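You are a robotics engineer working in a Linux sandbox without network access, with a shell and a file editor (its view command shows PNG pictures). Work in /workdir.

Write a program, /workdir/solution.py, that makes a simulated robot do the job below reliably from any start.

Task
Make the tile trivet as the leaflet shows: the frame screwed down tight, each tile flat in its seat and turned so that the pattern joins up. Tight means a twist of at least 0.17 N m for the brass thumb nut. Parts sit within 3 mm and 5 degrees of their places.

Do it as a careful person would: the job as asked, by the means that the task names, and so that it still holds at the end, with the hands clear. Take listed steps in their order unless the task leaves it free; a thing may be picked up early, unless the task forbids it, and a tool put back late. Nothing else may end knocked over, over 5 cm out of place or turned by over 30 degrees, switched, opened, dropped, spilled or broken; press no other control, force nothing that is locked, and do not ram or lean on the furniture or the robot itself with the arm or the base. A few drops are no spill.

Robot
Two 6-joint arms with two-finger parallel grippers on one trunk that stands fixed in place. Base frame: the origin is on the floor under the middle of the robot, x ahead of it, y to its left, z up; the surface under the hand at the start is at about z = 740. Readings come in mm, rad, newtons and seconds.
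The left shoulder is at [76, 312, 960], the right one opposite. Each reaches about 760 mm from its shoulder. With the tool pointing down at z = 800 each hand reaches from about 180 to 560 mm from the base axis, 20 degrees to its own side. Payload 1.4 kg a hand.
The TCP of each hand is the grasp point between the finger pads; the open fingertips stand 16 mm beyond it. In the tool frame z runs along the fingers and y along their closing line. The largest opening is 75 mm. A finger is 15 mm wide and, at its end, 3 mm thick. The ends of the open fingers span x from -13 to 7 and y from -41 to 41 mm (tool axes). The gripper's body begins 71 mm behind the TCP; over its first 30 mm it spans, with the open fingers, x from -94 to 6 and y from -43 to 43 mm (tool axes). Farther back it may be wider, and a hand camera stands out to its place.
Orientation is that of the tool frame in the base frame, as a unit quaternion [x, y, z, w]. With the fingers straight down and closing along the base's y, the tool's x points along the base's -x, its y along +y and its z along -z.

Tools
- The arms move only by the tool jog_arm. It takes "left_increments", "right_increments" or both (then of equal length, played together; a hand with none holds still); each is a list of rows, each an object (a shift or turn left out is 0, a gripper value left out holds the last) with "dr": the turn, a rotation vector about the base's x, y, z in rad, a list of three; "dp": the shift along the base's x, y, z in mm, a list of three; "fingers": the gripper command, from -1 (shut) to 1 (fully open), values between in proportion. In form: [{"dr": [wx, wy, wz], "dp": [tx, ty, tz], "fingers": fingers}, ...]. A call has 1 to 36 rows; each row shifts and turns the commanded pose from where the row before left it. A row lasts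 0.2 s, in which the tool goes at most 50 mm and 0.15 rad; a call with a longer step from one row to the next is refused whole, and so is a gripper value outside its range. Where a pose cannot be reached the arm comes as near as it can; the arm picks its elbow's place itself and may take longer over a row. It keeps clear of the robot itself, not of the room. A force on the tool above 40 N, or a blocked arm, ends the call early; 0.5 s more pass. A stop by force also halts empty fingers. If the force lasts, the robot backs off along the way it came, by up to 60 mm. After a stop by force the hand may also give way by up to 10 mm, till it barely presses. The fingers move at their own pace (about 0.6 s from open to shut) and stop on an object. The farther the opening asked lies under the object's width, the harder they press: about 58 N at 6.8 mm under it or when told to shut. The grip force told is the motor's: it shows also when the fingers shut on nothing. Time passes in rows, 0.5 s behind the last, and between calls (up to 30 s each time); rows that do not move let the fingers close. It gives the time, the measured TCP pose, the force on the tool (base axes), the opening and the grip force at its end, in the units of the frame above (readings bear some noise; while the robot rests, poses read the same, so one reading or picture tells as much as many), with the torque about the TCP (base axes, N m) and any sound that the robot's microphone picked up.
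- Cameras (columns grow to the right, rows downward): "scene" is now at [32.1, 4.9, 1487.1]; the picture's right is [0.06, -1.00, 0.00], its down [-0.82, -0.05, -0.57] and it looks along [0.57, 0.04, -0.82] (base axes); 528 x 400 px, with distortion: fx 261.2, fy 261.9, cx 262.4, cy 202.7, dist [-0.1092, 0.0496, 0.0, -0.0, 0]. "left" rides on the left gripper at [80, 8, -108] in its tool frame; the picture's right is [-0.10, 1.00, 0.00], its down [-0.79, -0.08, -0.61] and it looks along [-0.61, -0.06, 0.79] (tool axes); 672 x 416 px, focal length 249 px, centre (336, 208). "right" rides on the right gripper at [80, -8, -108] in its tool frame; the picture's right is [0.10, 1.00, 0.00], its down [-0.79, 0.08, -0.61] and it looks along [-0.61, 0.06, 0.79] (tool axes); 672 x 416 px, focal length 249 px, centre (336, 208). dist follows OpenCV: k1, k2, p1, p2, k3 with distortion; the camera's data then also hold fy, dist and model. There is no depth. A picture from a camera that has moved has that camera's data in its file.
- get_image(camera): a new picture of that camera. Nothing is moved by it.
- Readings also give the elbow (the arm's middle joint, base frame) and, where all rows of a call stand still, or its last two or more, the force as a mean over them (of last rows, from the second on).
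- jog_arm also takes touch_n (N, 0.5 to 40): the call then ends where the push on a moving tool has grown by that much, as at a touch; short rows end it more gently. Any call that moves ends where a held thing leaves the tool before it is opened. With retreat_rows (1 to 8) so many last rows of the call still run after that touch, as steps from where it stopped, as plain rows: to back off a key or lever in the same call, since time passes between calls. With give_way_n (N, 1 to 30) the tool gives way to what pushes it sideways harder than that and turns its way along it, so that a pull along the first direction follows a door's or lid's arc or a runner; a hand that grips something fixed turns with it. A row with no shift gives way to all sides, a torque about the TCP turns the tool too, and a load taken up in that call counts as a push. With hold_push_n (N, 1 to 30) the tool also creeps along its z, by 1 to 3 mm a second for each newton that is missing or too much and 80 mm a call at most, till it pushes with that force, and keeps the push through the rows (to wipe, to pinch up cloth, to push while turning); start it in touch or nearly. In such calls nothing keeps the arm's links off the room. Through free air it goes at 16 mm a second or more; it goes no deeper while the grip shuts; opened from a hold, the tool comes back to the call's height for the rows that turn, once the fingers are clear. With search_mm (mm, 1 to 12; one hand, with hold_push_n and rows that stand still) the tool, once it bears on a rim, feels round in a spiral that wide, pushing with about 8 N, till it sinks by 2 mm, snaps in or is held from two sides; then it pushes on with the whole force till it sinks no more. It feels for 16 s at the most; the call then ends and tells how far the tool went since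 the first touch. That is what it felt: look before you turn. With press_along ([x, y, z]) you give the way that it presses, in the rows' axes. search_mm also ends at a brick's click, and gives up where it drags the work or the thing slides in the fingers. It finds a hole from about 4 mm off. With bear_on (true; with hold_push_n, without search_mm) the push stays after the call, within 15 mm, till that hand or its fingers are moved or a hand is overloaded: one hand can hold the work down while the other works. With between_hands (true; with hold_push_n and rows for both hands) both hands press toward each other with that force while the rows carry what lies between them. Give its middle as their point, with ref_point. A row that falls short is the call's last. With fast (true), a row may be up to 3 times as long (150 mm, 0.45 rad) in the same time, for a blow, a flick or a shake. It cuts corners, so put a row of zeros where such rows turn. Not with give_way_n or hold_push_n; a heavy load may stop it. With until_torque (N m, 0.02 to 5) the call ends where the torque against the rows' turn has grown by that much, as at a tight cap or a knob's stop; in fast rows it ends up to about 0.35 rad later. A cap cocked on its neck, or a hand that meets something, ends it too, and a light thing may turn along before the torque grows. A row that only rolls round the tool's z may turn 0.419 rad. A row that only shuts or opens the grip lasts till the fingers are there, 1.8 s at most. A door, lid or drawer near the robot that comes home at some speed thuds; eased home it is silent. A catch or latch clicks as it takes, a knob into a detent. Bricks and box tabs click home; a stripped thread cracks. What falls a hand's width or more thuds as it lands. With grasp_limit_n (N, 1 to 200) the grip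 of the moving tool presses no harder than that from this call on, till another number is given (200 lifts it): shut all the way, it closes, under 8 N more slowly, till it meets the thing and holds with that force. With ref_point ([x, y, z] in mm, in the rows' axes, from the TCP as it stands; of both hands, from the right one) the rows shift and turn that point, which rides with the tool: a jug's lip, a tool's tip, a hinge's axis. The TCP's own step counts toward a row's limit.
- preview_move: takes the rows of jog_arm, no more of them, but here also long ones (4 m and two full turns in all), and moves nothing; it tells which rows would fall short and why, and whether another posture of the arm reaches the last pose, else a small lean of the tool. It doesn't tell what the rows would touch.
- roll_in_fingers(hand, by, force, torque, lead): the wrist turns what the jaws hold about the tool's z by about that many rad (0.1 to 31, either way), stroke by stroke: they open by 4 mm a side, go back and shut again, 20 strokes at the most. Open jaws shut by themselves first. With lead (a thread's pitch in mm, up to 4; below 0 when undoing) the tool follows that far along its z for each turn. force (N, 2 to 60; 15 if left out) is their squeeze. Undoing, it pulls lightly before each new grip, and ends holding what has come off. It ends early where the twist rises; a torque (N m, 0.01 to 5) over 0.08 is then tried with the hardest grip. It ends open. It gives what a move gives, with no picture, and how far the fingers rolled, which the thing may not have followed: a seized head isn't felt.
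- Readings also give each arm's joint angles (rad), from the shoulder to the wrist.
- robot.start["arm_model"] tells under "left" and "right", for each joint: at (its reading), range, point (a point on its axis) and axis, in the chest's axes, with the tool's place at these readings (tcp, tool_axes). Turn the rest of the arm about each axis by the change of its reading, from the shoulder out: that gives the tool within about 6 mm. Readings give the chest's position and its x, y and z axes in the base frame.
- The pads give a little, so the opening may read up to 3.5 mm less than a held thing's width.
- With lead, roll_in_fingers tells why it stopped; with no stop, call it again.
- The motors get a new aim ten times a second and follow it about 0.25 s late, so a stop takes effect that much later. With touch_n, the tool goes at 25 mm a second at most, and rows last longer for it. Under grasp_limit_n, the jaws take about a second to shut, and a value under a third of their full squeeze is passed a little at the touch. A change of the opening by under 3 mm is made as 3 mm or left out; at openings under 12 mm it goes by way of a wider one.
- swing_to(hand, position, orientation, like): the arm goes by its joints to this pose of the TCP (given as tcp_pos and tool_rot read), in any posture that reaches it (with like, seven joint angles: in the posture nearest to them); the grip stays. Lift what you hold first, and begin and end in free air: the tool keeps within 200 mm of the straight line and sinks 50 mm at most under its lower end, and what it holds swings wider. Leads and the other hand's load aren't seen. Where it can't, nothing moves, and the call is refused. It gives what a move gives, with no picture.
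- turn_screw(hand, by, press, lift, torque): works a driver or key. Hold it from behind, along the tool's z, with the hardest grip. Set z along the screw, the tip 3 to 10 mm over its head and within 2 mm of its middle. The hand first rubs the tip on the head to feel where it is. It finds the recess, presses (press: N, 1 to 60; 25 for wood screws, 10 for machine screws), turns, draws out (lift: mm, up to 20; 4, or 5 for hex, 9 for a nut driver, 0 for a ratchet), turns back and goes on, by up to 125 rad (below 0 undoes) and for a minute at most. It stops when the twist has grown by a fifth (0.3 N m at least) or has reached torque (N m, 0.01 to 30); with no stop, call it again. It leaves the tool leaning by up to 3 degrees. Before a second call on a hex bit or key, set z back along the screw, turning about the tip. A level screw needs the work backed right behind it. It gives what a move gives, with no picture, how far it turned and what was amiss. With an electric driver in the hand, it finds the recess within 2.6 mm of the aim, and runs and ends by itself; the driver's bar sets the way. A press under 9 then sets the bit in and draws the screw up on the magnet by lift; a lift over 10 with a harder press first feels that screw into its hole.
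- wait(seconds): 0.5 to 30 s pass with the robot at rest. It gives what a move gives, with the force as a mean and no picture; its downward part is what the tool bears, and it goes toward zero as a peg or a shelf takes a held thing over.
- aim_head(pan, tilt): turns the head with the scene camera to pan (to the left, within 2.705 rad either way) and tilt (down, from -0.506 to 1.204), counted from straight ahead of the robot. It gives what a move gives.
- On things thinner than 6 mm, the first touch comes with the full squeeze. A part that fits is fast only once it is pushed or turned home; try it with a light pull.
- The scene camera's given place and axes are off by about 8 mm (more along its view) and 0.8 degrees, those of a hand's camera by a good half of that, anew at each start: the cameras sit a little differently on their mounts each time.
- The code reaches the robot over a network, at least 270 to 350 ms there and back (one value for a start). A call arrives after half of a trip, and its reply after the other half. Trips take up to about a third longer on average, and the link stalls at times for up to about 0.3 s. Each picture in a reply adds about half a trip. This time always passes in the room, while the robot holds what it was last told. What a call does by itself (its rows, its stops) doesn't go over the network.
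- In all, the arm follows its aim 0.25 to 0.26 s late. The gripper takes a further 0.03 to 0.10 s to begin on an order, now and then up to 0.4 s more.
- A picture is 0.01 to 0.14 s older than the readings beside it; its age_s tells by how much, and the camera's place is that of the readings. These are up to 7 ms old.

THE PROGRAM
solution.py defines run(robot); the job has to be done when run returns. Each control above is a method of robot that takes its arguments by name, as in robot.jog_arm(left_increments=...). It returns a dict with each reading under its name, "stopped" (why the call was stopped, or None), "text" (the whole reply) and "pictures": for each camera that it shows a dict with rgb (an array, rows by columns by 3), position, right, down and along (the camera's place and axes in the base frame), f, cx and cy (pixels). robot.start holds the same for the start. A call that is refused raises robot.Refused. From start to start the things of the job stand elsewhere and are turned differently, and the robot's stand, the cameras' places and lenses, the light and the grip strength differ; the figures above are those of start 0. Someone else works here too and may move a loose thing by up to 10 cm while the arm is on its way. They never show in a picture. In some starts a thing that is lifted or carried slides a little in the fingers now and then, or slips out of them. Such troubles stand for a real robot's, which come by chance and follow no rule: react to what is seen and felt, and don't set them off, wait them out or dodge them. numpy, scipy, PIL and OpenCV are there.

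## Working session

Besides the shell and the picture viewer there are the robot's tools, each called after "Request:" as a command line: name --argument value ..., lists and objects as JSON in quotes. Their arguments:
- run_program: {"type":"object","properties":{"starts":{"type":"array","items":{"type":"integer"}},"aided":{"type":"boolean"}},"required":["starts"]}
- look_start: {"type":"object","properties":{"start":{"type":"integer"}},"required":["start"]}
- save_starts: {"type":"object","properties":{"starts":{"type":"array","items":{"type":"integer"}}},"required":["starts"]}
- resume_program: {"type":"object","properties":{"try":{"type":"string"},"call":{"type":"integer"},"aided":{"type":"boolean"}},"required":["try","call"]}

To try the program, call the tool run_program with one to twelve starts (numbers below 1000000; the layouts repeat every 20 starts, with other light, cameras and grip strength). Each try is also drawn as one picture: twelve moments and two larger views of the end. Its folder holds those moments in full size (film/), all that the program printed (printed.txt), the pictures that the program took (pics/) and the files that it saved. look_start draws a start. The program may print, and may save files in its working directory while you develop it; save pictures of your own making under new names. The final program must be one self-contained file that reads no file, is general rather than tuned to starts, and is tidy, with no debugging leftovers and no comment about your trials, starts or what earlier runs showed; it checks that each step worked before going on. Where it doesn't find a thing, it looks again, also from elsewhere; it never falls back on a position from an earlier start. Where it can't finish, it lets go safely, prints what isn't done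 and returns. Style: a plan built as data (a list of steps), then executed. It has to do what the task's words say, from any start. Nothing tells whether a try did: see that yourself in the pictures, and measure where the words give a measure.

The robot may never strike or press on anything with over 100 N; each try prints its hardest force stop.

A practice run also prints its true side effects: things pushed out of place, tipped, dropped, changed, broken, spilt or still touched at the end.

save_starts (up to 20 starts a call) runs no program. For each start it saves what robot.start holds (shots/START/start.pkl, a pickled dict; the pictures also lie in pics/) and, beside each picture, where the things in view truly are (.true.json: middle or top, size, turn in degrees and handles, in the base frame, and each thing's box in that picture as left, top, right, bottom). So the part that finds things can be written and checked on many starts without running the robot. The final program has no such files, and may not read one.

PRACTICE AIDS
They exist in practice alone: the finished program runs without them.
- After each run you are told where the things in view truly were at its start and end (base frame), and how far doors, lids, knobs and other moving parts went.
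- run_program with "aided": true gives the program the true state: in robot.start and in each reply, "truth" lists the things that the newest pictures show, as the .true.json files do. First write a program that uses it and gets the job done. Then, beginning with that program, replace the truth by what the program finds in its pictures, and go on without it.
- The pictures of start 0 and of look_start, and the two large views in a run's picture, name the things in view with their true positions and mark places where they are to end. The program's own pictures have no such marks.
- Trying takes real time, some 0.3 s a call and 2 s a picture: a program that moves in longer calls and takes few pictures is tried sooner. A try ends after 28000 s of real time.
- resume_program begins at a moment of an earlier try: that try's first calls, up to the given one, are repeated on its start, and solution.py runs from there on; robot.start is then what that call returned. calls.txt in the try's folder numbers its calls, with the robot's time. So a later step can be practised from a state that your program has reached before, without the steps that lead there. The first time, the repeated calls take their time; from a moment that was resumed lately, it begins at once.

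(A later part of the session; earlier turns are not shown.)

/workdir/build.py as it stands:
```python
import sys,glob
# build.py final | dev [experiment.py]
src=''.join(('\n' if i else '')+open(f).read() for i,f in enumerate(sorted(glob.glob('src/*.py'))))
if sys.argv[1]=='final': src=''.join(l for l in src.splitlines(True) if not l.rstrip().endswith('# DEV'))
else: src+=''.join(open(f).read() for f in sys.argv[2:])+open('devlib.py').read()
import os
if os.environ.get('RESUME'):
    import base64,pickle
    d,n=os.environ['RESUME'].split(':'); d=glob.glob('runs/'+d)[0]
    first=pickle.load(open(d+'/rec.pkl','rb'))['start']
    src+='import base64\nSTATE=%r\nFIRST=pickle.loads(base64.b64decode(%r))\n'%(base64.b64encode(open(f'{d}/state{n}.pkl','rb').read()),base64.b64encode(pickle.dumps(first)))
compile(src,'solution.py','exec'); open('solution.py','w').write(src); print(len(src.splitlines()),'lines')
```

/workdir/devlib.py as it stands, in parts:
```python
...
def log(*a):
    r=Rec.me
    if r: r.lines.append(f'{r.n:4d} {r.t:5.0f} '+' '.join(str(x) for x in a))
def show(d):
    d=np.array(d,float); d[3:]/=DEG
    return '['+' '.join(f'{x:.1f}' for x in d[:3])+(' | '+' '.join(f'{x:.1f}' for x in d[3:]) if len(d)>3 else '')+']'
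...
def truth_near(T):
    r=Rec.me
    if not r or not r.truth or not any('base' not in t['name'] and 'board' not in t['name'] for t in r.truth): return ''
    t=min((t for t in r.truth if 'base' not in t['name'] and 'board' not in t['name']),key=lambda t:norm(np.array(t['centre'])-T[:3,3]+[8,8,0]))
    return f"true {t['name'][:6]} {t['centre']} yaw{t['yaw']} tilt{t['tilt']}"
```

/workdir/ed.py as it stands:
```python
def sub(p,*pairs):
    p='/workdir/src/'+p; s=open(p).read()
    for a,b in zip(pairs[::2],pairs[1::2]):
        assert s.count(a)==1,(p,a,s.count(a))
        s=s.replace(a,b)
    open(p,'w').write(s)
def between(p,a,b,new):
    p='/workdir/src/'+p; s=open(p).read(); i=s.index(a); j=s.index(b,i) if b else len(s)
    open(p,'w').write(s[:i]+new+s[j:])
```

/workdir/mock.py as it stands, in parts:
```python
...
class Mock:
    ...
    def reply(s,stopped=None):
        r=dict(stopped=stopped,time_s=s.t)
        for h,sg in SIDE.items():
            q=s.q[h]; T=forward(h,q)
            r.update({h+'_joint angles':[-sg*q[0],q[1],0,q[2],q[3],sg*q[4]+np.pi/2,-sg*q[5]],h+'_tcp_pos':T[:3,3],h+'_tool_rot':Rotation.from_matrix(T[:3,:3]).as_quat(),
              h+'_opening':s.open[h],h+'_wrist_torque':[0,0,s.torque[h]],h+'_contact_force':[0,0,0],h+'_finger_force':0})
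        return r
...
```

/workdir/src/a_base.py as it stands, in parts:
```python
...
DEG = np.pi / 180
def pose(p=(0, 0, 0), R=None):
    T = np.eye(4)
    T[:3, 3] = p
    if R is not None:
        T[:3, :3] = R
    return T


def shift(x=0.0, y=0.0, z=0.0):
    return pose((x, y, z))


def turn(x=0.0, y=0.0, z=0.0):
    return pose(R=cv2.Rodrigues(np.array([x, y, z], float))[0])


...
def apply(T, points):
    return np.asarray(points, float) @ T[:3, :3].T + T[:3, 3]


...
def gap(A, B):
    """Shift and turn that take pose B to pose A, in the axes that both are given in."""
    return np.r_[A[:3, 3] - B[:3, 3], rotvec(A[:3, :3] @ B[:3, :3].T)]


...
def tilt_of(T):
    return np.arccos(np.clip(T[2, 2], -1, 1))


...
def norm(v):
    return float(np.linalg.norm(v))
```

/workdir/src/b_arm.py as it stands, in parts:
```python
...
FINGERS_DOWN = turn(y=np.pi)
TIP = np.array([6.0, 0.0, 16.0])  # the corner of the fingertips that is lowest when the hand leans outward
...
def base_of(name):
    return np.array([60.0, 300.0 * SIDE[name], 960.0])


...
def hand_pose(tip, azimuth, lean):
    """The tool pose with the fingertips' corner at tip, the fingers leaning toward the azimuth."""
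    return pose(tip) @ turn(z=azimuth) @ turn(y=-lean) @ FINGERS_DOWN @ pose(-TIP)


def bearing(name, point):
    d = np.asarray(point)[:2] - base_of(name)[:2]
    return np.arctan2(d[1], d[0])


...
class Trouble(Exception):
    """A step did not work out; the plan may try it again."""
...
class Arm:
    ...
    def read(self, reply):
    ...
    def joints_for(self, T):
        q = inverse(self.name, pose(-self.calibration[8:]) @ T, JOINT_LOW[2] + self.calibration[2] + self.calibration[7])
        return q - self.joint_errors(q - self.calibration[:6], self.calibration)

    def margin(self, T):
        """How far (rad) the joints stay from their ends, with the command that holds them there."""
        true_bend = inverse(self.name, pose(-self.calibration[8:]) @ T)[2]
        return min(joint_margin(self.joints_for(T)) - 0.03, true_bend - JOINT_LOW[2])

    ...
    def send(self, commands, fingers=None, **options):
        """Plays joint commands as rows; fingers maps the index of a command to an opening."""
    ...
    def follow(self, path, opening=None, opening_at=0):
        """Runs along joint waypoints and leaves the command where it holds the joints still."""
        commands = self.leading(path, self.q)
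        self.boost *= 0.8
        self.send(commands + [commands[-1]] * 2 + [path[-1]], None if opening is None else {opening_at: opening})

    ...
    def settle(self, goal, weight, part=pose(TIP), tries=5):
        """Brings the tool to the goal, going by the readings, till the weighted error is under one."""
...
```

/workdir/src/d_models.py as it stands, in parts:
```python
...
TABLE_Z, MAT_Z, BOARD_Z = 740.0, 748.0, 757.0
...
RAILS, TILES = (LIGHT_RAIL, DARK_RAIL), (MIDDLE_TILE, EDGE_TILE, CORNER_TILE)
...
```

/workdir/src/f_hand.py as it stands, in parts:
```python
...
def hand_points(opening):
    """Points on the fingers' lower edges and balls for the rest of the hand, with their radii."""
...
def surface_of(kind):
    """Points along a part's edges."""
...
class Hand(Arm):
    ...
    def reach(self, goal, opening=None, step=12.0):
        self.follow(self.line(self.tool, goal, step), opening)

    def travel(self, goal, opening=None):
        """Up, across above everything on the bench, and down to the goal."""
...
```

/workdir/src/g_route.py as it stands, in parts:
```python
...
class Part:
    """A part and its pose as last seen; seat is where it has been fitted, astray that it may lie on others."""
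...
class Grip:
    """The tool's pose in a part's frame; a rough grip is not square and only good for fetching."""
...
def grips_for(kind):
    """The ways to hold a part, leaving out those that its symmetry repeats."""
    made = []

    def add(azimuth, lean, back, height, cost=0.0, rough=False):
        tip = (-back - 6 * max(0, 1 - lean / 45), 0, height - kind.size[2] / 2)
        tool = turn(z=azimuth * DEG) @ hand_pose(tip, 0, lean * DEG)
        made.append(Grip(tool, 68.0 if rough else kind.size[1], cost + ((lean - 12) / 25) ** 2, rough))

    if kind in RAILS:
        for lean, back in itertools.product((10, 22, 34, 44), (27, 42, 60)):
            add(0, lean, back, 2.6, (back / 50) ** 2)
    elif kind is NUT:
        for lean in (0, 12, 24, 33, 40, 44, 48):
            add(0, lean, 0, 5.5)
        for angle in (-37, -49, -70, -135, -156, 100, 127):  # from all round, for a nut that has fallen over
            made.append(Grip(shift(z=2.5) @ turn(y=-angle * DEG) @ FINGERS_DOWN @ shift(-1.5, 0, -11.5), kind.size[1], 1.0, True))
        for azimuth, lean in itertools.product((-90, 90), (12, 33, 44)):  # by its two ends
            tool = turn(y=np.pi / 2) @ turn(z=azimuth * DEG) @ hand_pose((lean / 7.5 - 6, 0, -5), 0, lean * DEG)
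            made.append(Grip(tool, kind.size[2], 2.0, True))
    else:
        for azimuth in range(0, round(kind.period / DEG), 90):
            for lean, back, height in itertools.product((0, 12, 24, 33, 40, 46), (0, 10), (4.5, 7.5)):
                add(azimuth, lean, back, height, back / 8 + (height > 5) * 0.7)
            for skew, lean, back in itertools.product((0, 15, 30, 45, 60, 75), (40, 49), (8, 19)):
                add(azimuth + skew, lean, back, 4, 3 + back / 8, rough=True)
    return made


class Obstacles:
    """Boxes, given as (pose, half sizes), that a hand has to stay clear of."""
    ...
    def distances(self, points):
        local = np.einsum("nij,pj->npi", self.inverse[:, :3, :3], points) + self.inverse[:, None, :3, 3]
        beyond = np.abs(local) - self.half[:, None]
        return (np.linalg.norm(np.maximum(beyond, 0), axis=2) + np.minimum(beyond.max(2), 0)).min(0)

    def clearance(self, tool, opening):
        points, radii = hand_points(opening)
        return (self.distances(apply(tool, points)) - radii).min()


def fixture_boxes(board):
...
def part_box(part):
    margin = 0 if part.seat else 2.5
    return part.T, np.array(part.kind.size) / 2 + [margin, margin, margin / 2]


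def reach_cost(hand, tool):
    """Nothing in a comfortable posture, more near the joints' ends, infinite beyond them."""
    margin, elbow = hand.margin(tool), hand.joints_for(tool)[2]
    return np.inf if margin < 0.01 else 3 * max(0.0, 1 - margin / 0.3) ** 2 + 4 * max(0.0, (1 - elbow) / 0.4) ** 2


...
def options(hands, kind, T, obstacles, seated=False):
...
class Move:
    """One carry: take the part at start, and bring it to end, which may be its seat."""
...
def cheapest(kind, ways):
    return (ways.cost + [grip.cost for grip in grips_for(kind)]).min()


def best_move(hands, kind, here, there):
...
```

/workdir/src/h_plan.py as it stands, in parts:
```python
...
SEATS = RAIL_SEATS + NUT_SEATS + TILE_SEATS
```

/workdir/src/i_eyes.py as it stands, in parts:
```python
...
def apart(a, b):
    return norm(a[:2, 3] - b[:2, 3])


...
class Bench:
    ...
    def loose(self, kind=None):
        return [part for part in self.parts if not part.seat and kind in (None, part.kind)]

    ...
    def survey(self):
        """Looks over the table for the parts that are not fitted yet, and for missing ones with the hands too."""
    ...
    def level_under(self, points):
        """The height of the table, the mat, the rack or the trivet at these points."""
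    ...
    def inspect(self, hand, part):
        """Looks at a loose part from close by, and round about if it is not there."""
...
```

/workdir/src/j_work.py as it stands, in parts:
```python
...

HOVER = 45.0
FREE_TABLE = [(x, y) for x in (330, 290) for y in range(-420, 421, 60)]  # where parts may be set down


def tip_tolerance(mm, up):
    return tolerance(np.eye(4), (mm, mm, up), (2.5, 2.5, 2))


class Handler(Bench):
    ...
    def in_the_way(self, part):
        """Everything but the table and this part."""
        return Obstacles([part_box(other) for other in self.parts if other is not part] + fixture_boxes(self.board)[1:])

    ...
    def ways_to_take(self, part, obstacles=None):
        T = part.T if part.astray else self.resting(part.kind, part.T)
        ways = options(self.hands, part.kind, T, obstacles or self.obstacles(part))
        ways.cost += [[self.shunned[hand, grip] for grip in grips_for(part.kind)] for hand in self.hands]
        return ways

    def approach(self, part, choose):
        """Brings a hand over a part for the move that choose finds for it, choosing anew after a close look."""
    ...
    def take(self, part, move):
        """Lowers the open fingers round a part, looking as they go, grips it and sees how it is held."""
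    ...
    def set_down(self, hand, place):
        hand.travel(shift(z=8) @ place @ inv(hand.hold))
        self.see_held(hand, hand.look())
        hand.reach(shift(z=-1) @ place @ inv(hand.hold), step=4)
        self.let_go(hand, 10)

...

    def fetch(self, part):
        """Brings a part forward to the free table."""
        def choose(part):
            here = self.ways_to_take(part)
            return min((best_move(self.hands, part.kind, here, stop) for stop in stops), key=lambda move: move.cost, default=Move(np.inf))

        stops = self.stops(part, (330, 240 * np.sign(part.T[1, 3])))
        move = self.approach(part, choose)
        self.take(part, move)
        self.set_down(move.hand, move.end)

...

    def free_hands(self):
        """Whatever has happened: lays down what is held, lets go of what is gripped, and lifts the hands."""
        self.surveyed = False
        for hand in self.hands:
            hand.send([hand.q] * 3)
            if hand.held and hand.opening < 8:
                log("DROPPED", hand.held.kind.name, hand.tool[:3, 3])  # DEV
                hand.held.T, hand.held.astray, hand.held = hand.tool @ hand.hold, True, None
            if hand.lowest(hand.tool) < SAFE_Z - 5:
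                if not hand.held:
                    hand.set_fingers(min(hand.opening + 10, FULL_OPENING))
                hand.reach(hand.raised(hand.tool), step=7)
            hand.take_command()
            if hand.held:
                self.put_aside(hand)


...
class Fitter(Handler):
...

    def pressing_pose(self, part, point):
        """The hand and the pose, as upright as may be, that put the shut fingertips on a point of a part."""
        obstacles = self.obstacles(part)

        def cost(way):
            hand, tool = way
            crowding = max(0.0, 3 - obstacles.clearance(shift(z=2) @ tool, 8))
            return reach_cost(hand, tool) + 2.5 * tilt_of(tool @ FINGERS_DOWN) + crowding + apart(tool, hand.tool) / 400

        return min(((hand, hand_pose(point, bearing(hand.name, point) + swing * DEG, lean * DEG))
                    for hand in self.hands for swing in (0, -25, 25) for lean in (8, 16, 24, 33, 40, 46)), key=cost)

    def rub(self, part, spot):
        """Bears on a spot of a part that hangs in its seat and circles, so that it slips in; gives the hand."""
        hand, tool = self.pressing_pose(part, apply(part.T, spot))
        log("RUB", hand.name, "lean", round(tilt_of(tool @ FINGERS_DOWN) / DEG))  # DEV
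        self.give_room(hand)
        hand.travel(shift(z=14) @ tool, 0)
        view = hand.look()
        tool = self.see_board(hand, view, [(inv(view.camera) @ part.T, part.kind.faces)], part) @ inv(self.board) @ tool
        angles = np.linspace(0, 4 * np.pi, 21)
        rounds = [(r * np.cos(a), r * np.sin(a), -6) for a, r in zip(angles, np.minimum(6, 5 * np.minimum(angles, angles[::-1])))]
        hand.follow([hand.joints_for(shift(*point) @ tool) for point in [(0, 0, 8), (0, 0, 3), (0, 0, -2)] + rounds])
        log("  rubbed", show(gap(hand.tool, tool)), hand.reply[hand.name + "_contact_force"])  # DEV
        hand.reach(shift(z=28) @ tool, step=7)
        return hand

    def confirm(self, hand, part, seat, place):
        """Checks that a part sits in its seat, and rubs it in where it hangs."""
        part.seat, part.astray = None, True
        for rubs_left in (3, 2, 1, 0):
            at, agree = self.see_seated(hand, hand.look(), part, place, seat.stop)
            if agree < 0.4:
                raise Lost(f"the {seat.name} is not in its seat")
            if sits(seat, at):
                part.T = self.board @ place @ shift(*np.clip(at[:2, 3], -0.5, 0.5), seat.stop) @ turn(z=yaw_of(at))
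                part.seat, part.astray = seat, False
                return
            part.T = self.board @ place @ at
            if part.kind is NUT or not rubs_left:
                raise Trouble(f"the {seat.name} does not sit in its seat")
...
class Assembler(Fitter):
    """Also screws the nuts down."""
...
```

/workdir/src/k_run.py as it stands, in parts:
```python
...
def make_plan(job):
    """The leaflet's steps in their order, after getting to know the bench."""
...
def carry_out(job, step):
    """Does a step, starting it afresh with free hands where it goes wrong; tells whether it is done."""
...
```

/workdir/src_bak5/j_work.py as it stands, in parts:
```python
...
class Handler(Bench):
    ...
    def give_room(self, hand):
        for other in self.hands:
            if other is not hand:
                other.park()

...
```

```bash
cd /workdir && export OMP_NUM_THREADS=1 OPENBLAS_NUM_THREADS=1 && cat ed.py hdr.py e3.py && cat > t8.py <<'E'
exec(open('mock.py').read().split("if __name__")[0])
for n in range(20):
    m=Mock(n); job=Assembler(m); job.board=m.board; job.parts=m.B.parts
    trivet = [part_box(Part(seat.kind, job.board @ seat.T, seat)) for seat in SEATS]
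    later = Obstacles(fixture_boxes(job.board) + trivet)
    out=[]
    for p in job.parts:
        if p.kind in RAILS: continue
        t0=time.time()
        def best(ob):
            w=job.ways_to_take(p,ob); c=w.cost+[g.cost+(99 if g.rough and g.width==68 else 0) for g in grips_for(p.kind)]
            h,g=np.unravel_index(c.argmin(),c.shape)
            if c.min()>90: return 'inf'
            tool=w.poses[h,g]@grips_for(p.kind)[g].tool
            return f"{c.min():.1f}(e{job.hands[h].joints_for(tool)[2]:.2f})"
        a,b,c=best(None),best(later),best(Obstacles(fixture_boxes(job.board)))
        if max(float(x.split('(')[0]) for x in (a,b))>3.5: out.append(f"{p.kind.name[:4]}{p.T[:2,3].round().astype(int)} now {a} bare {c} later {b}")
    print(n,' | '.join(out),round(time.time()-t0,2))
E
python3 t8.py
```

```text
def sub(p,*pairs):
    p='/workdir/src/'+p; s=open(p).read()
    for a,b in zip(pairs[::2],pairs[1::2]):
        assert s.count(a)==1,(p,a,s.count(a))
        s=s.replace(a,b)
    open(p,'w').write(s)
def between(p,a,b,new):
    p='/workdir/src/'+p; s=open(p).read(); i=s.index(a); j=s.index(b,i) if b else len(s)
    open(p,'w').write(s[:i]+new+s[j:])
import glob as _g
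for _f in sorted(_g.glob('/workdir/src/*.py')): exec(compile(open(_f).read(),_f,'exec'))
import pickle,json,sys
np.set_printoptions(precision=2,suppress=True,linewidth=170)
exec(compile(open('/workdir/devlib.py').read(),'/workdir/devlib.py','exec'))

def experiment(robot):
    np.set_printoptions(precision=1)
    h=Arm(robot,'right'); h.take_command()
    N=hand_pose((400,-200,900),0.2,0)
    def home():
        h.take_command(); h.follow(h.line(h.tool,N))
    def probe(tag):
        out=[]
        for s in (1,-1):
            c=h.joints_for(N); h.send([c+s*.06]*2+[c]*4); out.append(h.q-c)
        log(tag,np.mean(out,0)*1000)
    def raw(rows): h.read(robot.jog_arm(right_increments=rows))
    home(); probe('start'); probe('again')
    for i in range(2): raw([{'dr':[.0004,0,0]}]*36)
    probe('tiny turns 29'); home(); probe('home')
    for i in range(3): raw([{'dp':[0,.04,0]}]*36)
    probe('tiny shifts 4.3mm'); home(); probe('home')
    raw([{'dr':[0,.001,.1]},{'dr':[0,.001,-.1]}]*18)
    probe('near rolls 36'); home(); probe('home')
    C=pose(apply(N,[0,0,0]))
    for rep in range(2):
        for k in range(3):
            for a,b in ((0,-1.9),(-1.9,1.9),(1.9,0)):
                path=[h.joints_for(C@turn(z=x)@inv(C)@N) for x in np.linspace(a,b,int(abs(a-b)/.125)+1)[1:]]
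                if rep: h.set_fingers(0 if k%2 else 38,rows=1,grasp_limit_n=15)
                h.follow(path)
        probe(f'strokes {rep}'); home(); probe('home')
0  0.58
1 edge[688 -36] now inf bare inf later inf 0.55
2  0.55
3  0.52
4  0.53
5 edge[692  19] now inf bare inf later inf 0.51
6 edge[688  72] now 3.3(e0.76) bare 3.3(e0.76) later 4.0(e0.76) 0.55
7 corn[702  36] now inf bare inf later inf 0.59
8  0.56
9 edge[698  14] now inf bare inf later inf 0.52
10  0.51
11  0.55
12 corn[702 462] now 3.9(e0.82) bare 3.9(e0.82) later 3.9(e0.82) 0.55
13  0.52
14 corn[670  99] now 11.7(e0.49) bare 11.7(e0.49) later 11.7(e0.49) 0.51
15 corn[667 499] now 8.5(e0.57) bare 8.5(e0.57) later 8.5(e0.57) 0.56
16 corn[698 103] now 3.6(e0.86) bare 3.6(e0.86) later 4.3(e0.86) 0.51
17 edge[699 341] now 4.0(e0.81) bare 4.0(e0.81) later 4.0(e0.81) | corn[680  19] now inf bare inf later inf 0.49
18 edge[695 299] now 5.1(e0.72) bare 5.1(e0.72) later 5.1(e0.72) 0.53
19  0.54
```

```bash
cd /workdir && export OMP_NUM_THREADS=1 OPENBLAS_NUM_THREADS=1 && cat > t9.py <<'E'
exec(open('/workdir/ed.py').read())
sub('g_route.py',
'''    def add(azimuth, lean, back, height, cost=0.0, rough=False):
        tip = (-back - 6 * max(0, 1 - lean / 45), 0, height - kind.size[2] / 2)
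        tool = turn(z=azimuth * DEG) @ hand_pose(tip, 0, lean * DEG)
        made.append(Grip(tool, 68.0 if rough else kind.size[1], cost + ((lean - 12) / 25) ** 2, rough))
''','''    def add(azimuth, lean, back, height, cost=0.0):
        tip = (-back - 6 * max(0, 1 - lean / 45), 0, height - kind.size[2] / 2)
        tool = turn(z=azimuth * DEG) @ hand_pose(tip, 0, lean * DEG)
        made.append(Grip(tool, kind.size[1], cost + ((lean - 12) / 25) ** 2))
''',
'''            for skew, lean, back in itertools.product((0, 15, 30, 45, 60, 75), (40, 49), (8, 19)):
                add(azimuth + skew, lean, back, 4, 3 + back / 8, rough=True)
''','')
between('j_work.py','    def fetch(self, part):','    def free_hands(self):','''    def pressing_pose(self, part, point):
        """The hand and the pose, as upright as may be, that put the shut fingertips on a point of a part."""
        obstacles, ways = self.obstacles(part), []
        for hand, swing, roll, lean in itertools.product(self.hands, (0, -25, 25), (0, -1, 1), (8, 16, 24, 33, 40, 46, 52)):
            tool = hand_pose(point, bearing(hand.name, point) + swing * DEG, lean * DEG)
            if roll:  # on its side the hand reaches farther
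                tool = tool @ pose(TIP) @ turn(z=roll * np.pi / 2) @ shift(0, 2 * roll, -TIP[2])
            crowding = max(0.0, 3 - obstacles.clearance(shift(z=2) @ tool, 8))
            cost = reach_cost(hand, tool) + 2.5 * lean * DEG + 1.5 * abs(roll) + crowding + apart(tool, hand.tool) / 400
            ways.append((cost, hand, tool))
        cost, hand, tool = min(ways, key=lambda way: way[0])
        if cost > 20:
            raise Trouble(f"no hand gets at the {part.kind.name}")
        return hand, tool

    def stroke_over(self, hand, tool, offsets):
        """Draws the shut fingertips along a path, given from where they just touch, and lifts them off."""
        first = shift(*offsets[0][:2]) @ tool
        hand.follow([hand.joints_for(T) for T in [shift(z=z) @ first for z in (8, 3, -2)] + [shift(*d) @ tool for d in offsets]])
        log("  stroked", show(gap(hand.tool, tool)), hand.reply[hand.name + "_contact_force"])  # DEV
        hand.send([hand.q])
        hand.reach(shift(*offsets[-1][:2], 28) @ tool, step=7)

    def drag_way(self, hand, part, tool):
        """The shift over free ground that leaves a part where it is easiest to take."""
        others, obstacles = self.in_the_way(part), self.obstacles(part)
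        outline = apply(part.T, surface_of(part.kind))
        outline[:, 2] = MAT_Z + 5

        def worth(way):
            steps = np.linspace(0, 1, 8)[:, None] * way
            room = [min(others.distances(outline + d).min(), obstacles.clearance(shift(*d) @ tool, 8)) for d in steps]
            if min(room) < min(room[0], 4) - 0.5 or hand.margin(shift(*way) @ tool) < 0.03:
                return -np.inf
            ends = (shift(*way) @ part.T @ turn(z=angle * DEG) for angle in (-12, 12))
            costs = [min(30, cheapest(part.kind, options(self.hands, part.kind, T, obstacles))) for T in ends]
            return -np.mean(costs) - norm(way) / 100 - norm(part.T[:3, 3] + way - base_of(hand.name)) / 50

        return max((np.array([x, y, 0.0]) for x in (0, -12, -25, -45) for y in (-100, -65, -35, 0, 35, 65, 100)), key=worth)

    def drag(self, part):
        """Slides a part nearer with the shut fingertips on its top."""
        def plan():
            top = apply(part.T, (0, 0, part.kind.size[2] / 2))
            return self.pressing_pose(part, top)

        hand, tool = plan()
        self.give_room(hand)
        hand.travel(shift(z=35) @ tool, 0)
        before = part.T
        self.inspect(hand, part)
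        tool = pose(part.T[:3, 3] - before[:3, 3]) @ tool
        way = self.drag_way(hand, part, tool)
        log("DRAG", part.kind.name, hand.name, "lean", round(tilt_of(tool @ FINGERS_DOWN) / DEG), hand.joints_for(tool).round(2), part.T[:3, 3], way, truth_near(part.T))  # DEV
        hand.reach(shift(z=10) @ tool, step=7)
        hand.settle(shift(z=10) @ tool, tip_tolerance(4, 2), tries=3)
        self.stroke_over(hand, tool, [way * share - [0, 0, DRAG_PRESS] for share in np.linspace(0, 1, int(norm(way) / 6) + 2)])
        part.T = shift(*way) @ part.T
        self.inspect(hand, part)
        log("  dragged to", show(gap(part.T, np.eye(4))), truth_near(part.T))  # DEV

    def bring_within_reach(self, part):
        """Drags a part while the hands could take it only at a stretch or not at all."""
        for _ in range(3):
            beside_base = self.level_under(apply(part.T, surface_of(part.kind))).max() <= MAT_Z
            if part.kind not in TILES or not beside_base or cheapest(part.kind, self.ways_to_take(part)) < STRETCH:
                return
            self.drag(part)

    def fetch(self, part):
        """Brings a part forward to the free table."""
        def choose(part):
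            here = self.ways_to_take(part)
            return min((best_move(self.hands, part.kind, here, stop) for stop in stops), key=lambda move: move.cost, default=Move(np.inf))

        self.bring_within_reach(part)
        stops = self.stops(part, (330, 240 * np.sign(part.T[1, 3])))
        move = self.approach(part, choose)
        self.take(part, move)
        self.set_down(move.hand, move.end)

    def fetch_from_behind(self):
        """Brings forward the parts that would be hard to take once the trivet has grown in front of them."""
        self.survey()
        trivet = [part_box(Part(seat.kind, self.board @ seat.T, seat)) for seat in SEATS]
        later = Obstacles(fixture_boxes(self.board) + trivet)
        for part in self.loose():
            if part.kind not in RAILS and part.T[0, 3] > self.board[0, 3] and cheapest(part.kind, self.ways_to_take(part, later)) > STRETCH:
                self.fetch(part)

    def clear_way(self, parts):
        """Fetches another part that keeps the hands from all of these."""
        for part, other in sorted(itertools.product(parts, self.loose()), key=lambda pair: apart(pair[0].T, pair[1].T)):
            if other is not part and apart(part.T, other.T) < 200 and np.isfinite(cheapest(other.kind, self.ways_to_take(other))):
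                if np.isfinite(cheapest(part.kind, self.ways_to_take(part, self.obstacles(part, other)))):
                    return self.fetch(other)
        self.fetch(parts[0])

''')
between('j_work.py','    def pressing_pose(self, part, point):\n        """The hand and the pose, as upright as may be, that put the shut fingertips on a point of a part."""\n        obstacles = self','    def rub(self','')
sub('j_work.py','HOVER = 45.0\n','HOVER = 45.0\nSTRETCH = 7.0  # the cost from which on a grip is too far out to be sure\nDRAG_PRESS = 10.0  # mm that the command lies under the fingertips\n')
E
python3 t9.py && cat > e4.py <<'E'

def experiment(robot):
    job=Assembler(robot)
    plan=make_plan(job)[:5]
    for step in plan:
        if not carry_out(job,step): break
E
python3 - <<'E'
import os
os.chdir('/workdir')
exec(open('mock.py').read().split("if __name__")[0])
for n in (1,5,7,9,17,14,15):
    m=Mock(n); job=Assembler(m); job.board=m.board; job.parts=m.B.parts
    for p in job.parts:
        if p.kind in TILES and cheapest(p.kind,job.ways_to_take(p))>STRETCH:
            t0=time.time()
            h,tool=job.pressing_pose(p,apply(p.T,(0,0,6)))
            way=job.drag_way(h,p,tool)
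            print(n,p.T[:3,3],h.name,round(tilt_of(tool@FINGERS_DOWN)/DEG),h.joints_for(tool),'low',h.name and apply(tool,hand_points(0)[0])[:,2].min().round(1),way,cheapest(p.kind,options(job.hands,p.kind,shift(*way)@p.T,job.obstacles(p))).round(1),round(time.time()-t0,1))
E
```

```text
1 [688. -36. 754.] right 52 [ 0.4  1.3  0.9  0.1  0.  -0. ] low 760.0 [ -12. -100.    0.] 1.9 0.8
5 [692.  19. 754.] left 52 [-0.3  1.3  1.1 -0.1 -0.1 -1.5] low 760.1 [-45.  65.   0.] 2.1 1.1
7 [702.  36. 754.] left 52 [-0.3  1.3  1.  -0.1 -0.1 -1.5] low 760.1 [-45.  65.   0.] 2.4 1.2
9 [698.  14. 754.] left 52 [-0.3  1.3  1.  -0.  -0.1 -1.5] low 760.1 [-25.  35.   0.] 2.5 0.7
17 [680.  19. 754.] left 52 [-0.4  1.3  0.9  0.1 -0.   0. ] low 760.0 [  0. 100.   0.] 2.2 0.6
14 [670.  99. 754.] left 46 [-0.3  1.1  1.1  0.1  0.  -0. ] low 760.0 [-45.  35.   0.] 1.3 1.2
15 [667. 499. 754.] left 46 [ 0.3  1.1  1.1  0.1  0.  -0. ] low 760.0 [-45. -35.   0.] 1.3 1.7
```

```bash
cd /workdir && export OMP_NUM_THREADS=1 OPENBLAS_NUM_THREADS=1 && cat > t9.py <<'E'
exec(open('/workdir/ed.py').read())
sub('j_work.py','''        for hand, swing, roll, lean in itertools.product(self.hands, (0, -25, 25), (0, -1, 1), (8, 16, 24, 33, 40, 46, 52)):
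''','''        postures = [(0, lean) for lean in (8, 16, 24, 33, 40, 46)] + list(itertools.product((-1, 1), (33, 40, 46, 52)))
        for hand, swing, (roll, lean) in itertools.product(self.hands, (0, -25, 25), postures):
''')
E
python3 t9.py; python3 build.py dev e4.py
```

```text
2309 lines
```

Request:
run_program --starts '[1,5,7,9]' --aided true

```text
start 1: the program ran to its end; ended at 372 s after 124 calls; force stops 0; side effects: none; picture: runs/026_start1/film.png
truly, at the start (base frame, mm): light frame rail middle [533.0, -243.0, 760.0], turned 0.0 degrees; light frame rail middle [533.0, -355.0, 760.0], turned 0.0 degrees; dark frame rail middle [533.0, -299.0, 760.0], turned 0.0 degrees; dark frame rail middle [533.0, -411.0, 760.0], turned 0.0 degrees; middle tile middle [448.0, 108.0, 754.0], turned -86.0 degrees; edge tile middle [410.0, 270.0, 753.0], turned 130.0 degrees; edge tile middle [454.0, 375.0, 753.0], turned 87.0 degrees; edge tile middle [530.0, 108.0, 754.0], turned -178.0 degrees; edge tile middle [688.0, -36.0, 754.0], turned -99.0 degrees; corner tile middle [424.0, 194.0, 754.0], turned -97.0 degrees; corner tile middle [528.0, 258.0, 754.0], turned 178.0 degrees; corner tile middle [651.0, 220.0, 754.0], turned -139.0 degrees; corner tile middle [589.0, 375.0, 753.0], turned 57.0 degrees; brass thumb nut middle [509.0, -515.0, 756.0], turned -99.0 degrees; brass thumb nut middle [279.0, -510.0, 748.0], turned 109.0 degrees; brass thumb nut middle [670.0, -429.0, 756.0], turned -122.0 degrees
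truly, at the end (base frame, mm): light frame rail middle [533.0, -243.0, 760.0], turned 0.0 degrees; light frame rail middle [533.0, -355.0, 760.0], turned 0.0 degrees; dark frame rail middle [533.0, -299.0, 760.0], turned 0.0 degrees; dark frame rail middle [533.0, -411.0, 760.0], turned 0.0 degrees; middle tile middle [448.0, 108.0, 754.0], turned -86.0 degrees; edge tile middle [409.0, 270.0, 753.0], turned 130.0 degrees; edge tile middle [454.0, 375.0, 753.0], turned 88.0 degrees; edge tile middle [530.0, 108.0, 754.0], turned -178.0 degrees; edge tile middle [693.0, -74.0, 754.0], turned -103.0 degrees; corner tile middle [424.0, 194.0, 754.0], turned -97.0 degrees; corner tile middle [528.0, 258.0, 754.0], turned 178.0 degrees; corner tile middle [651.0, 220.0, 754.0], turned -139.0 degrees; corner tile middle [589.0, 375.0, 753.0], turned 57.0 degrees; brass thumb nut middle [509.0, -515.0, 756.0], turned -99.0 degrees; brass thumb nut middle [279.0, -510.0, 748.0], turned 109.0 degrees; grey work board middle [573.0, -75.0, 747.0], turned -90.0 degrees
Could not fetch what lies behind the base: the edge tile is not where it was.
Could not fetch what lies behind the base: the edge tile is not where it was.
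Could not fetch what lies behind the base: the edge tile is not where it was.
Could not fetch what lies behind the base: the edge tile is not where it was.
Could not fetch what lies behind the base: the edge tile is not where it was.
Could not fetch what lies behind the base: the edge tile is not where it was.
calls 124 time 371.2 cpu 91

start 5: the program ran to its end; ended at 289 s after 119 calls; force stops 0; side effects: none; picture: runs/026_start5/film.png
truly, at the start (base frame, mm): light frame rail middle [533.0, -243.0, 760.0], turned 0.0 degrees; light frame rail middle [533.0, -355.0, 760.0], turned 0.0 degrees; dark frame rail middle [533.0, -299.0, 760.0], turned 0.0 degrees; dark frame rail middle [533.0, -411.0, 760.0], turned 0.0 degrees; middle tile middle [448.0, 108.0, 754.0], turned -86.0 degrees; edge tile middle [406.0, 330.0, 753.0], turned 158.0 degrees; edge tile middle [530.0, 194.0, 754.0], turned -93.0 degrees; edge tile middle [530.0, 108.0, 754.0], turned -178.0 degrees; edge tile middle [692.0, 19.0, 754.0], turned -163.0 degrees; corner tile middle [503.0, 353.0, 754.0], turned -18.0 degrees; corner tile middle [450.0, 199.0, 754.0], turned -169.0 degrees; corner tile middle [612.0, 169.0, 754.0], turned 5.0 degrees; corner tile middle [711.0, 262.0, 754.0], turned 76.0 degrees; brass thumb nut middle [400.0, -458.0, 748.0], turned 143.0 degrees; brass thumb nut middle [446.0, -561.0, 748.0], turned 15.0 degrees; brass thumb nut middle [685.0, -419.0, 756.0], turned -59.0 degrees
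truly, at the end (base frame, mm): light frame rail middle [533.0, -243.0, 760.0], turned 0.0 degrees; light frame rail middle [533.0, -355.0, 760.0], turned 0.0 degrees; dark frame rail middle [533.0, -299.0, 760.0], turned 0.0 degrees; dark frame rail middle [533.0, -411.0, 760.0], turned 0.0 degrees; middle tile middle [448.0, 108.0, 754.0], turned -86.0 degrees; edge tile middle [406.0, 330.0, 752.0], turned 158.0 degrees; edge tile middle [530.0, 194.0, 754.0], turned -93.0 degrees; edge tile middle [530.0, 108.0, 754.0], turned -178.0 degrees; edge tile middle [325.0, 234.0, 746.0], turned -45.0 degrees; corner tile middle [503.0, 353.0, 754.0], turned -18.0 degrees; corner tile middle [450.0, 199.0, 754.0], turned -169.0 degrees; corner tile middle [612.0, 169.0, 754.0], turned 5.0 degrees; corner tile middle [711.0, 262.0, 754.0], turned 76.0 degrees; brass thumb nut middle [400.0, -458.0, 748.0], turned 143.0 degrees; brass thumb nut middle [446.0, -561.0, 748.0], turned 15.0 degrees; brass thumb nut middle [685.0, -419.0, 756.0], turned -59.0 degrees
Could not fetch what lies behind the base: no hand can take the edge tile.
calls 119 time 289.1 cpu 46

start 7: the program ran to its end; ended at 579 s after 225 calls; force stops 0; side effects: none; picture: runs/026_start7/film.png
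truly, at the start (base frame, mm): light frame rail middle [533.0, -243.0, 760.0], turned 0.0 degrees; light frame rail middle [533.0, -355.0, 760.0], turned 0.0 degrees; dark frame rail middle [533.0, -299.0, 760.0], turned 0.0 degrees; dark frame rail middle [533.0, -411.0, 760.0], turned 0.0 degrees; middle tile middle [439.0, 128.0, 754.0], turned -114.0 degrees; edge tile middle [320.0, 252.0, 746.0], turned 97.0 degrees; edge tile middle [527.0, 220.0, 754.0], turned -179.0 degrees; edge tile middle [582.0, 111.0, 754.0], turned 56.0 degrees; edge tile middle [695.0, 178.0, 754.0], turned -35.0 degrees; corner tile middle [469.0, 364.0, 754.0], turned -82.0 degrees; corner tile middle [444.0, 221.0, 754.0], turned -79.0 degrees; corner tile middle [702.0, 36.0, 754.0], turned -71.0 degrees; corner tile middle [708.0, 278.0, 754.0], turned -121.0 degrees; brass thumb nut middle [349.0, -340.0, 748.0], turned 8.0 degrees; brass thumb nut middle [289.0, -382.0, 748.0], turned 109.0 degrees; brass thumb nut middle [595.0, -461.0, 756.0], turned -37.0 degrees
truly, at the end (base frame, mm): light frame rail middle [533.0, -243.0, 760.0], turned 0.0 degrees; light frame rail middle [533.0, -355.0, 760.0], turned 0.0 degrees; dark frame rail middle [533.0, -299.0, 760.0], turned 0.0 degrees; dark frame rail middle [533.0, -411.0, 760.0], turned 0.0 degrees; middle tile middle [439.0, 128.0, 754.0], turned -114.0 degrees; edge tile middle [320.0, 252.0, 746.0], turned 97.0 degrees; edge tile middle [527.0, 220.0, 754.0], turned -179.0 degrees; edge tile middle [582.0, 111.0, 754.0], turned 56.0 degrees; edge tile middle [695.0, 178.0, 754.0], turned -35.0 degrees; corner tile middle [444.0, 221.0, 754.0], turned -79.0 degrees; corner tile middle [664.0, 66.0, 754.0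], turned -75.0 degrees; corner tile middle [708.0, 278.0, 754.0], turned -121.0 degrees; brass thumb nut middle [349.0, -340.0, 748.0], turned 8.0 degrees; brass thumb nut middle [289.0, -382.0, 748.0], turned 109.0 degrees; brass thumb nut middle [595.0, -461.0, 756.0], turned -37.0 degrees; brass thumb nut middle [692.0, -405.0, 756.0], turned 29.0 degrees
Could not fetch what lies behind the base: no hand can take the corner tile.
Could not fetch what lies behind the base: no hand can take the corner tile.
Could not fetch what lies behind the base: no hand can take the corner tile.
Could not fetch what lies behind the base: no hand can take the corner tile.
Could not fetch what lies behind the base: no hand can take the corner tile.
Could not fetch what lies behind the base: no hand can take the corner tile.
calls 225 time 578.7 cpu 114

start 9: the program ran to its end; ended at 172 s after 77 calls; force stops 0; side effects: none; picture: runs/026_start9/film.png
truly, at the start (base frame, mm): light frame rail middle [533.0, -243.0, 760.0], turned 0.0 degrees; light frame rail middle [533.0, -355.0, 760.0], turned 0.0 degrees; dark frame rail middle [533.0, -299.0, 760.0], turned 0.0 degrees; dark frame rail middle [533.0, -411.0, 760.0], turned 0.0 degrees; middle tile middle [448.0, 108.0, 754.0], turned -86.0 degrees; edge tile middle [499.0, 380.0, 752.0], turned -23.0 degrees; edge tile middle [444.0, 271.0, 754.0], turned -80.0 degrees; edge tile middle [522.0, 137.0, 754.0], turned -64.0 degrees; edge tile middle [698.0, 14.0, 754.0], turned 152.0 degrees; corner tile middle [335.0, 245.0, 746.0], turned -39.0 degrees; corner tile middle [525.0, 264.0, 754.0], turned 117.0 degrees; corner tile middle [686.0, 137.0, 754.0], turned -79.0 degrees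; corner tile middle [670.0, 356.0, 754.0], turned -99.0 degrees; brass thumb nut middle [339.0, -570.0, 748.0], turned 86.0 degrees; brass thumb nut middle [334.0, -424.0, 748.0], turned -38.0 degrees; brass thumb nut middle [668.0, -371.0, 756.0], turned -77.0 degrees
truly, at the end (base frame, mm): light frame rail middle [533.0, -243.0, 760.0], turned 0.0 degrees; light frame rail middle [533.0, -355.0, 760.0], turned 0.0 degrees; dark frame rail middle [533.0, -299.0, 760.0], turned 0.0 degrees; dark frame rail middle [533.0, -411.0, 760.0], turned 0.0 degrees; middle tile middle [448.0, 108.0, 754.0], turned -86.0 degrees; edge tile middle [499.0, 380.0, 752.0], turned -23.0 degrees; edge tile middle [444.0, 271.0, 754.0], turned -80.0 degrees; edge tile middle [522.0, 137.0, 754.0], turned -64.0 degrees; edge tile middle [369.0, 85.0, 746.0], turned -162.0 degrees; corner tile middle [335.0, 245.0, 746.0], turned -39.0 degrees; corner tile middle [525.0, 264.0, 754.0], turned 117.0 degrees; corner tile middle [686.0, 137.0, 754.0], turned -79.0 degrees; corner tile middle [670.0, 356.0, 754.0], turned -99.0 degrees; brass thumb nut middle [339.0, -570.0, 748.0], turned 86.0 degrees; brass thumb nut middle [334.0, -424.0, 748.0], turned -38.0 degrees; brass thumb nut middle [668.0, -371.0, 756.0], turned -77.0 degrees
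calls 77 time 172.0 cpu 23
```

```bash
cd /workdir; for s in 1 5 7 9; do echo == $s; grep -v "miss\|  at \|tip off\|found\|cal \|CHECK\|calib\|board" runs/026_start$s/log.txt | cut -c1-230 | head -32; done
```

```text
== 1
  42   102 DRAG edge tile right lean 52 [ 0.5  1.3  1.1 -0.  -0.1 -1.6] [683.4 -49.1 753.9] [ -12. -100.    0.] true edge t [688.0, -36.0, 754.0] yaw-99.0 tilt0
  44   112   stroked [-12.3 -97.6 -10.1 | 0.1 -0.1 0.6] [1.3, 0.4, -0.4]
  47   115   part again 0.12
  47   115   weak part 0.39 140
  47   115 TROUBLE fetch what lies behind the base : the edge tile is not where it was 
  57   153 DRAG edge tile right lean 52 [ 0.5  1.3  1.1 -0.1 -0.1 -1.6] [683.8 -54.5 753.9] [ -12. -100.    0.] true edge t [688.0, -42.0, 754.0] yaw-98.0 tilt0
  59   162   stroked [-12.6 -92.9 -9.6 | 0.7 -0.1 1.3] [0.4, 0.6, 0.3]
  62   166   part again 0.12
  62   166   weak part 0.46 122
  62   166 TROUBLE fetch what lies behind the base : the edge tile is not where it was 
  72   204 DRAG edge tile right lean 52 [ 0.5  1.2  1.1 -0.1 -0.1 -1.6] [684.1 -62.5 753.8] [ -12. -100.    0.] true edge t [689.0, -49.0, 754.0] yaw-98.0 tilt0
  74   213   stroked [-14.4 -85.8 -10.2 | 1.2 -0.0 2.1] [0.2, 1.9, 0.3]
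  77   217   part again 0.0
  77   217   weak part 0.44 184
  77   217 TROUBLE fetch what lies behind the base : the edge tile is not where it was 
  87   254 DRAG edge tile right lean 46 [ 0.4  1.3  0.9  0.2 -0.1 -1.6] [686.3 -72.9 753.8] [ -12. -100.    0.] true edge t [691.0, -60.0, 754.0] yaw-102.0 tilt0
  89   263   stroked [-11.6 -99.2 -9.8 | 0.1 -0.2 0.3] [0.9, 0.5, -0.3]
  92   267   part again 0.0
  92   267   weak part 0.46 200
  92   267 TROUBLE fetch what lies behind the base : the edge tile is not where it was 
 103   306 DRAG edge tile right lean 46 [ 0.4  1.3  0.9  0.2 -0.1 -1.6] [686.6 -76.4 753.6] [ -12. -100.    0.] true edge t [692.0, -64.0, 754.0] yaw-102.0 tilt0
 106   316   stroked [-11.1 -98.7 -9.6 | 0.2 -0.1 0.5] [0.3, -0.5, -0.8]
 109   320   part again 0.09
 109   320   weak part 0.39 187
 109   320 TROUBLE fetch what lies behind the base : the edge tile is not where it was 
 119   358 DRAG edge tile right lean 46 [ 0.4  1.3  0.9  0.2 -0.1 -1.6] [687.5 -82.1 754. ] [ -12. -100.    0.] true edge t [692.0, -69.0, 754.0] yaw-103.0 tilt0
 121   367   stroked [-12.0 -99.1 -10.7 | 0.0 -0.2 0.3] [1.6, 0.0, 0.0]
 124   371   part again 0.09
 124   371   weak part 0.42 184
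 124   371 TROUBLE fetch what lies behind the base : the edge tile is not where it was 
 124   371 cpu 91
== 5
  42   100 DRAG edge tile left lean 46 [-0.4  1.3  0.9  0.1 -0.  -1.5] [700.2  23.7 753. ] [-45.  65.   0.] true edge t [692.0, 19.0, 754.0] yaw-163.0 tilt0
  44   109   stroked [-45.0 64.6 -10.5 | -0.4 -0.3 -0.2] [0.1, 0.5, -0.2]
  47   113   part again 0.01
  47   113   dragged to [697.4 29.1 753.6 | 0.4 -0.8 -71.9] true edge t [690.0, 22.0, 754.0] yaw-162.0 tilt0
  49   118 DRAG edge tile left lean 46 [-0.4  1.3  1.   0.1 -0.  -1.5] [697.2  25.4 752.8] [-45.  65.   0.] true edge t [690.0, 22.0, 754.0] yaw-162.0 tilt0
  51   127   stroked [-44.8 63.8 -10.9 | -0.6 -0.3 -0.2] [-1.3, 0.5, -0.8]
  54   131   part again 0.02
  54   131   dragged to [694.6 32.5 753.9 | 0.4 -1.0 -70.9] true edge t [686.0, 26.0, 754.0] yaw-161.0 tilt0
  56   136 DRAG edge tile left lean 46 [-0.3  1.2  1.   0.1 -0.  -1.5] [694.2  29.4 753.1] [-45.  65.   0.] true edge t [686.0, 26.0, 754.0] yaw-161.0 tilt0
  59   146   stroked [-45.5 64.3 -10.7 | -0.6 -0.2 -0.2] [-0.7, 0.6, -0.8]
  62   150   part again 0.02
  62   150   dragged to [692.0 36.8 753.8 | 0.2 -0.8 -69.8] true edge t [684.0, 30.0, 754.0] yaw-160.0 tilt0
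  62   150 TROUBLE fetch what lies behind the base : no hand can take the edge tile 
  72   187 DRAG edge tile left lean 46 [-0.3  1.2  1.   0.1 -0.  -1.5] [692.2  35.  753.2] [-45.  65.   0.] true edge t [684.0, 30.0, 754.0] yaw-160.0 tilt0
  75   197   stroked [-45.5 62.9 -9.1 | -0.3 -0.2 -0.5] [0.5, 0.0, -0.8]
  78   201   part again 0.05
  78   201   dragged to [688.4 38.6 753.7 | 0.1 -0.6 -69.1] true edge t [682.0, 33.0, 754.0] yaw-159.0 tilt0
  80   206 DRAG edge tile left lean 46 [-0.3  1.2  1.1  0.  -0.  -1.5] [688.2  37.1 752.1] [-45.  65.   0.] true edge t [682.0, 33.0, 754.0] yaw-159.0 tilt0
  82   215   stroked [-47.2 62.4 -9.9 | -0.5 -0.2 -0.6] [0.0, 0.4, -1.3]
  85   219   part again 0.06
  85   219   dragged to [686.7 42.1 754.0 | 0.2 -0.6 -68.3] true edge t [680.0, 36.0, 754.0] yaw-158.0 tilt0
  87   225 DRAG edge tile left lean 40 [-0.3  1.2  0.9  0.3 -0.  -1.5] [687.5  40.  752.8] [-45.  65.   0.] true edge t [680.0, 36.0, 754.0] yaw-158.0 tilt0
  90   235   stroked [-41.3 61.1 0.0 | -1.3 -1.7 -0.7] [0.6, 0.0, 0.8]
  93   239   dragged to [651.6 92.6 753.2 | 0.4 -0.3 -57.5] true edge t [645.0, 87.0, 754.0] yaw-148.0 tilt0
  93   239 TAKE edge tile left lean46 side0 az-58 tip[ 0.   0.  -1.5] to [330. 240.] cost4.9
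  95   248   with left lean46 side0 az-58 tip[ 0.   0.  -1.5] to [330. 240.] cost4.9 [652.6 87.6 751.2 | -0.1 -0.5 -58.1] true edge t [645.0, 87.0, 754.0] yaw-148.0 tilt0
 111   271   closed 49.4 56.2
 113   273   held anew 0.96 None [-0.8 -0.1 0.4 | -0.4 -0.2 0.2]
 113   273   hold off [-4.3 -0.1 2.0 | 2.0 -0.6 -0.6] 49.4
 119   289 cpu 46
== 7
  42   101 DRAG corner tile left lean 52 [-0.3  1.4  0.8  0.1 -0.1 -1.5] [711.7  31.9 751.2] [-45.  65.   0.] true corner [702.0, 36.0, 754.0] yaw-71.0 tilt0
  45   112   stroked [-43.9 65.0 -9.5 | 0.1 -0.1 -0.1] [0.5, 0.0, 0.9]
  48   116   part again 0.05
  48   116   dragged to [706.3 39.6 752.0 | 0.5 -0.4 -72.4] true corner [696.0, 44.0, 754.0] yaw-72.0 tilt0
  50   122 DRAG corner tile left lean 52 [-0.3  1.3  1.   0.  -0.  -1.5] [705.3  38.6 751. ] [-45.  35.   0.] true corner [696.0, 44.0, 754.0] yaw-72.0 tilt0
  53   131   stroked [-42.3 33.4 -4.1 | -0.2 -1.1 -0.3] [-0.9, 0.9, 0.3]
  56   135   part again 0.2
  56   135   dragged to [695.3 47.2 751.1 | 0.4 -0.3 -75.7] true corner [683.0, 51.0, 754.0] yaw-75.0 tilt0
  58   141 DRAG corner tile left lean 46 [-0.3  1.3  0.9  0.2 -0.  -1.5] [692.9  45.2 751. ] [-25.  65.   0.] true corner [683.0, 51.0, 754.0] yaw-75.0 tilt0
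  61   151   stroked [-24.7 64.8 -10.4 | 0.3 -0.1 -0.3] [1.0, 0.7, 0.8]
  64   155   part again 0.18
  64   155   dragged to [691.2 52.8 751.5 | 0.3 -0.3 -74.9] true corner [681.0, 58.0, 754.0] yaw-74.0 tilt0
  64   155 TROUBLE fetch what lies behind the base : no hand can take the corner tile 
  74   193 DRAG corner tile left lean 46 [-0.3  1.2  1.   0.1 -0.1 -1.5] [690.7  54.1 751.3] [-25.  35.   0.] true corner [681.0, 58.0, 754.0] yaw-74.0 tilt0
  78   204   stroked [-22.9 34.1 -4.9 | -0.2 -0.7 -0.1] [2.4, 0.9, -0.6]
  81   207   dragged to [688.7 57.3 751.3 | 0.4 -0.3 -75.3] true corner [678.0, 62.0, 754.0] yaw-74.0 tilt0
  83   212 DRAG corner tile left lean 46 [-0.3  1.2  1.   0.1 -0.  -1.5] [687.7  57.3 751. ] [-45.   0.   0.] true corner [678.0, 62.0, 754.0] yaw-74.0 tilt0
  86   221   stroked [-44.9 0.0 -9.4 | 0.1 0.0 0.1] [-0.4, -0.6, 0.7]
  89   224   part again 0.29
  89   224   dragged to [685.1 56.6 751.4 | 0.3 -0.6 -75.9] true corner [673.0, 62.0, 754.0] yaw-75.0 tilt0
  91   231 DRAG corner tile left lean 46 [-0.3  1.2  1.1  0.1 -0.  -1.5] [683.6  57.6 751.5] [-12.  35.   0.] true corner [673.0, 62.0, 754.0] yaw-75.0 tilt0
  94   239   stroked [-7.5 32.9 -0.4 | -0.4 -1.3 0.0] [-0.4, 0.5, -0.3]
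  97   242   dragged to [683.3 64.2 750.8 | 0.4 -0.5 -75.9] true corner [671.0, 67.0, 754.0] yaw-75.0 tilt0
  97   242 TROUBLE fetch what lies behind the base : no hand can take the corner tile 
 107   279 DRAG corner tile left lean 40 [-0.3  1.2  0.9  0.3 -0.  -1.5] [680.9  63.2 751.6] [-25.   0.   0.] true corner [671.0, 67.0, 754.0] yaw-75.0 tilt0
 110   288   stroked [-18.4 -1.5 0.1 | -0.8 -1.5 0.2] [4.4, -1.3, 0.2]
 113   291   dragged to [676.5 60.8 751.7 | 0.1 -0.4 -75.5] true corner [667.0, 67.0, 754.0] yaw-75.0 tilt0
 115   298 DRAG corner tile left lean 46 [-0.4  1.3  0.8  0.3  0.  -0. ] [677.1  60.3 752.4] [-25.   0.   0.] true corner [667.0, 67.0, 754.0] yaw-75.0 tilt0
 118   306   stroked [-18.2 -1.5 0.1 | -0.8 -1.6 0.2] [2.3, -1.1, 1.6]
 121   310   dragged to [677.6 60.0 752.7 | 0.3 -0.0 -75.4] true corner [667.0, 67.0, 754.0] yaw-75.0 tilt0
 123   317 DRAG corner tile left lean 40 [-0.3  1.2  1.   0.3 -0.  -1.5] [676.2  62.6 751.9] [-25.   0.   0.] true corner [667.0, 67.0, 754.0] yaw-75.0 tilt0
 125   324   stroked [-20.2 -0.7 -0.4 | -0.5 -1.5 0.3] [1.5, -1.0, 0.8]
== 9
  42   100 DRAG edge tile left lean 52 [-0.3  1.3  1.  -0.  -0.1 -1.6] [707.   13.6 753.2] [-25.  35.   0.] true edge t [698.0, 14.0, 754.0] yaw152.0 tilt0
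  45   108   stroked [-20.9 31.8 -1.3 | -0.8 -1.4 -0.4] [0.1, 0.0, 0.3]
  48   112   dragged to [703.3 21.6 753.1 | 0.1 -0.4 -115.3] true edge t [694.0, 21.0, 754.0] yaw154.0 tilt0
  50   116 DRAG edge tile left lean 52 [-0.3  1.3  1.  -0.1 -0.1 -1.6] [702.   19.7 753.7] [-25.  35.   0.] true edge t [694.0, 21.0, 754.0] yaw154.0 tilt0
  53   125   stroked [-22.3 31.8 -3.8 | -0.8 -0.9 -0.5] [-0.5, 0.7, 0.9]
  56   128   dragged to [699.4 26.6 753.1 | 0.3 -0.5 -114.3] true edge t [690.0, 27.0, 754.0] yaw155.0 tilt0
  56   128 TAKE edge tile left lean46 side0 az-24 tip[ -0.  -10.   -1.5] to [330. 120.] cost9.9
  58   137   with left lean46 side0 az-25 tip[ -0.  -10.   -1.5] to [330. 120.] cost10.9 [699.7 25.2 753.0 | 0.3 -0.1 -114.6] true edge t [690.0, 27.0, 754.0] yaw155.0 tilt0
  68   150   closed 49.1 53.3
  70   152   held anew 0.79 None [-0.0 0.2 -0.7 | 0.4 0.1 -0.0]
  70   152   hold off [-0.6 0.2 0.8 | -0.3 -0.5 0.0] 49.1
  73   161   weak held 0.59 118
  77   172 cpu 23
```

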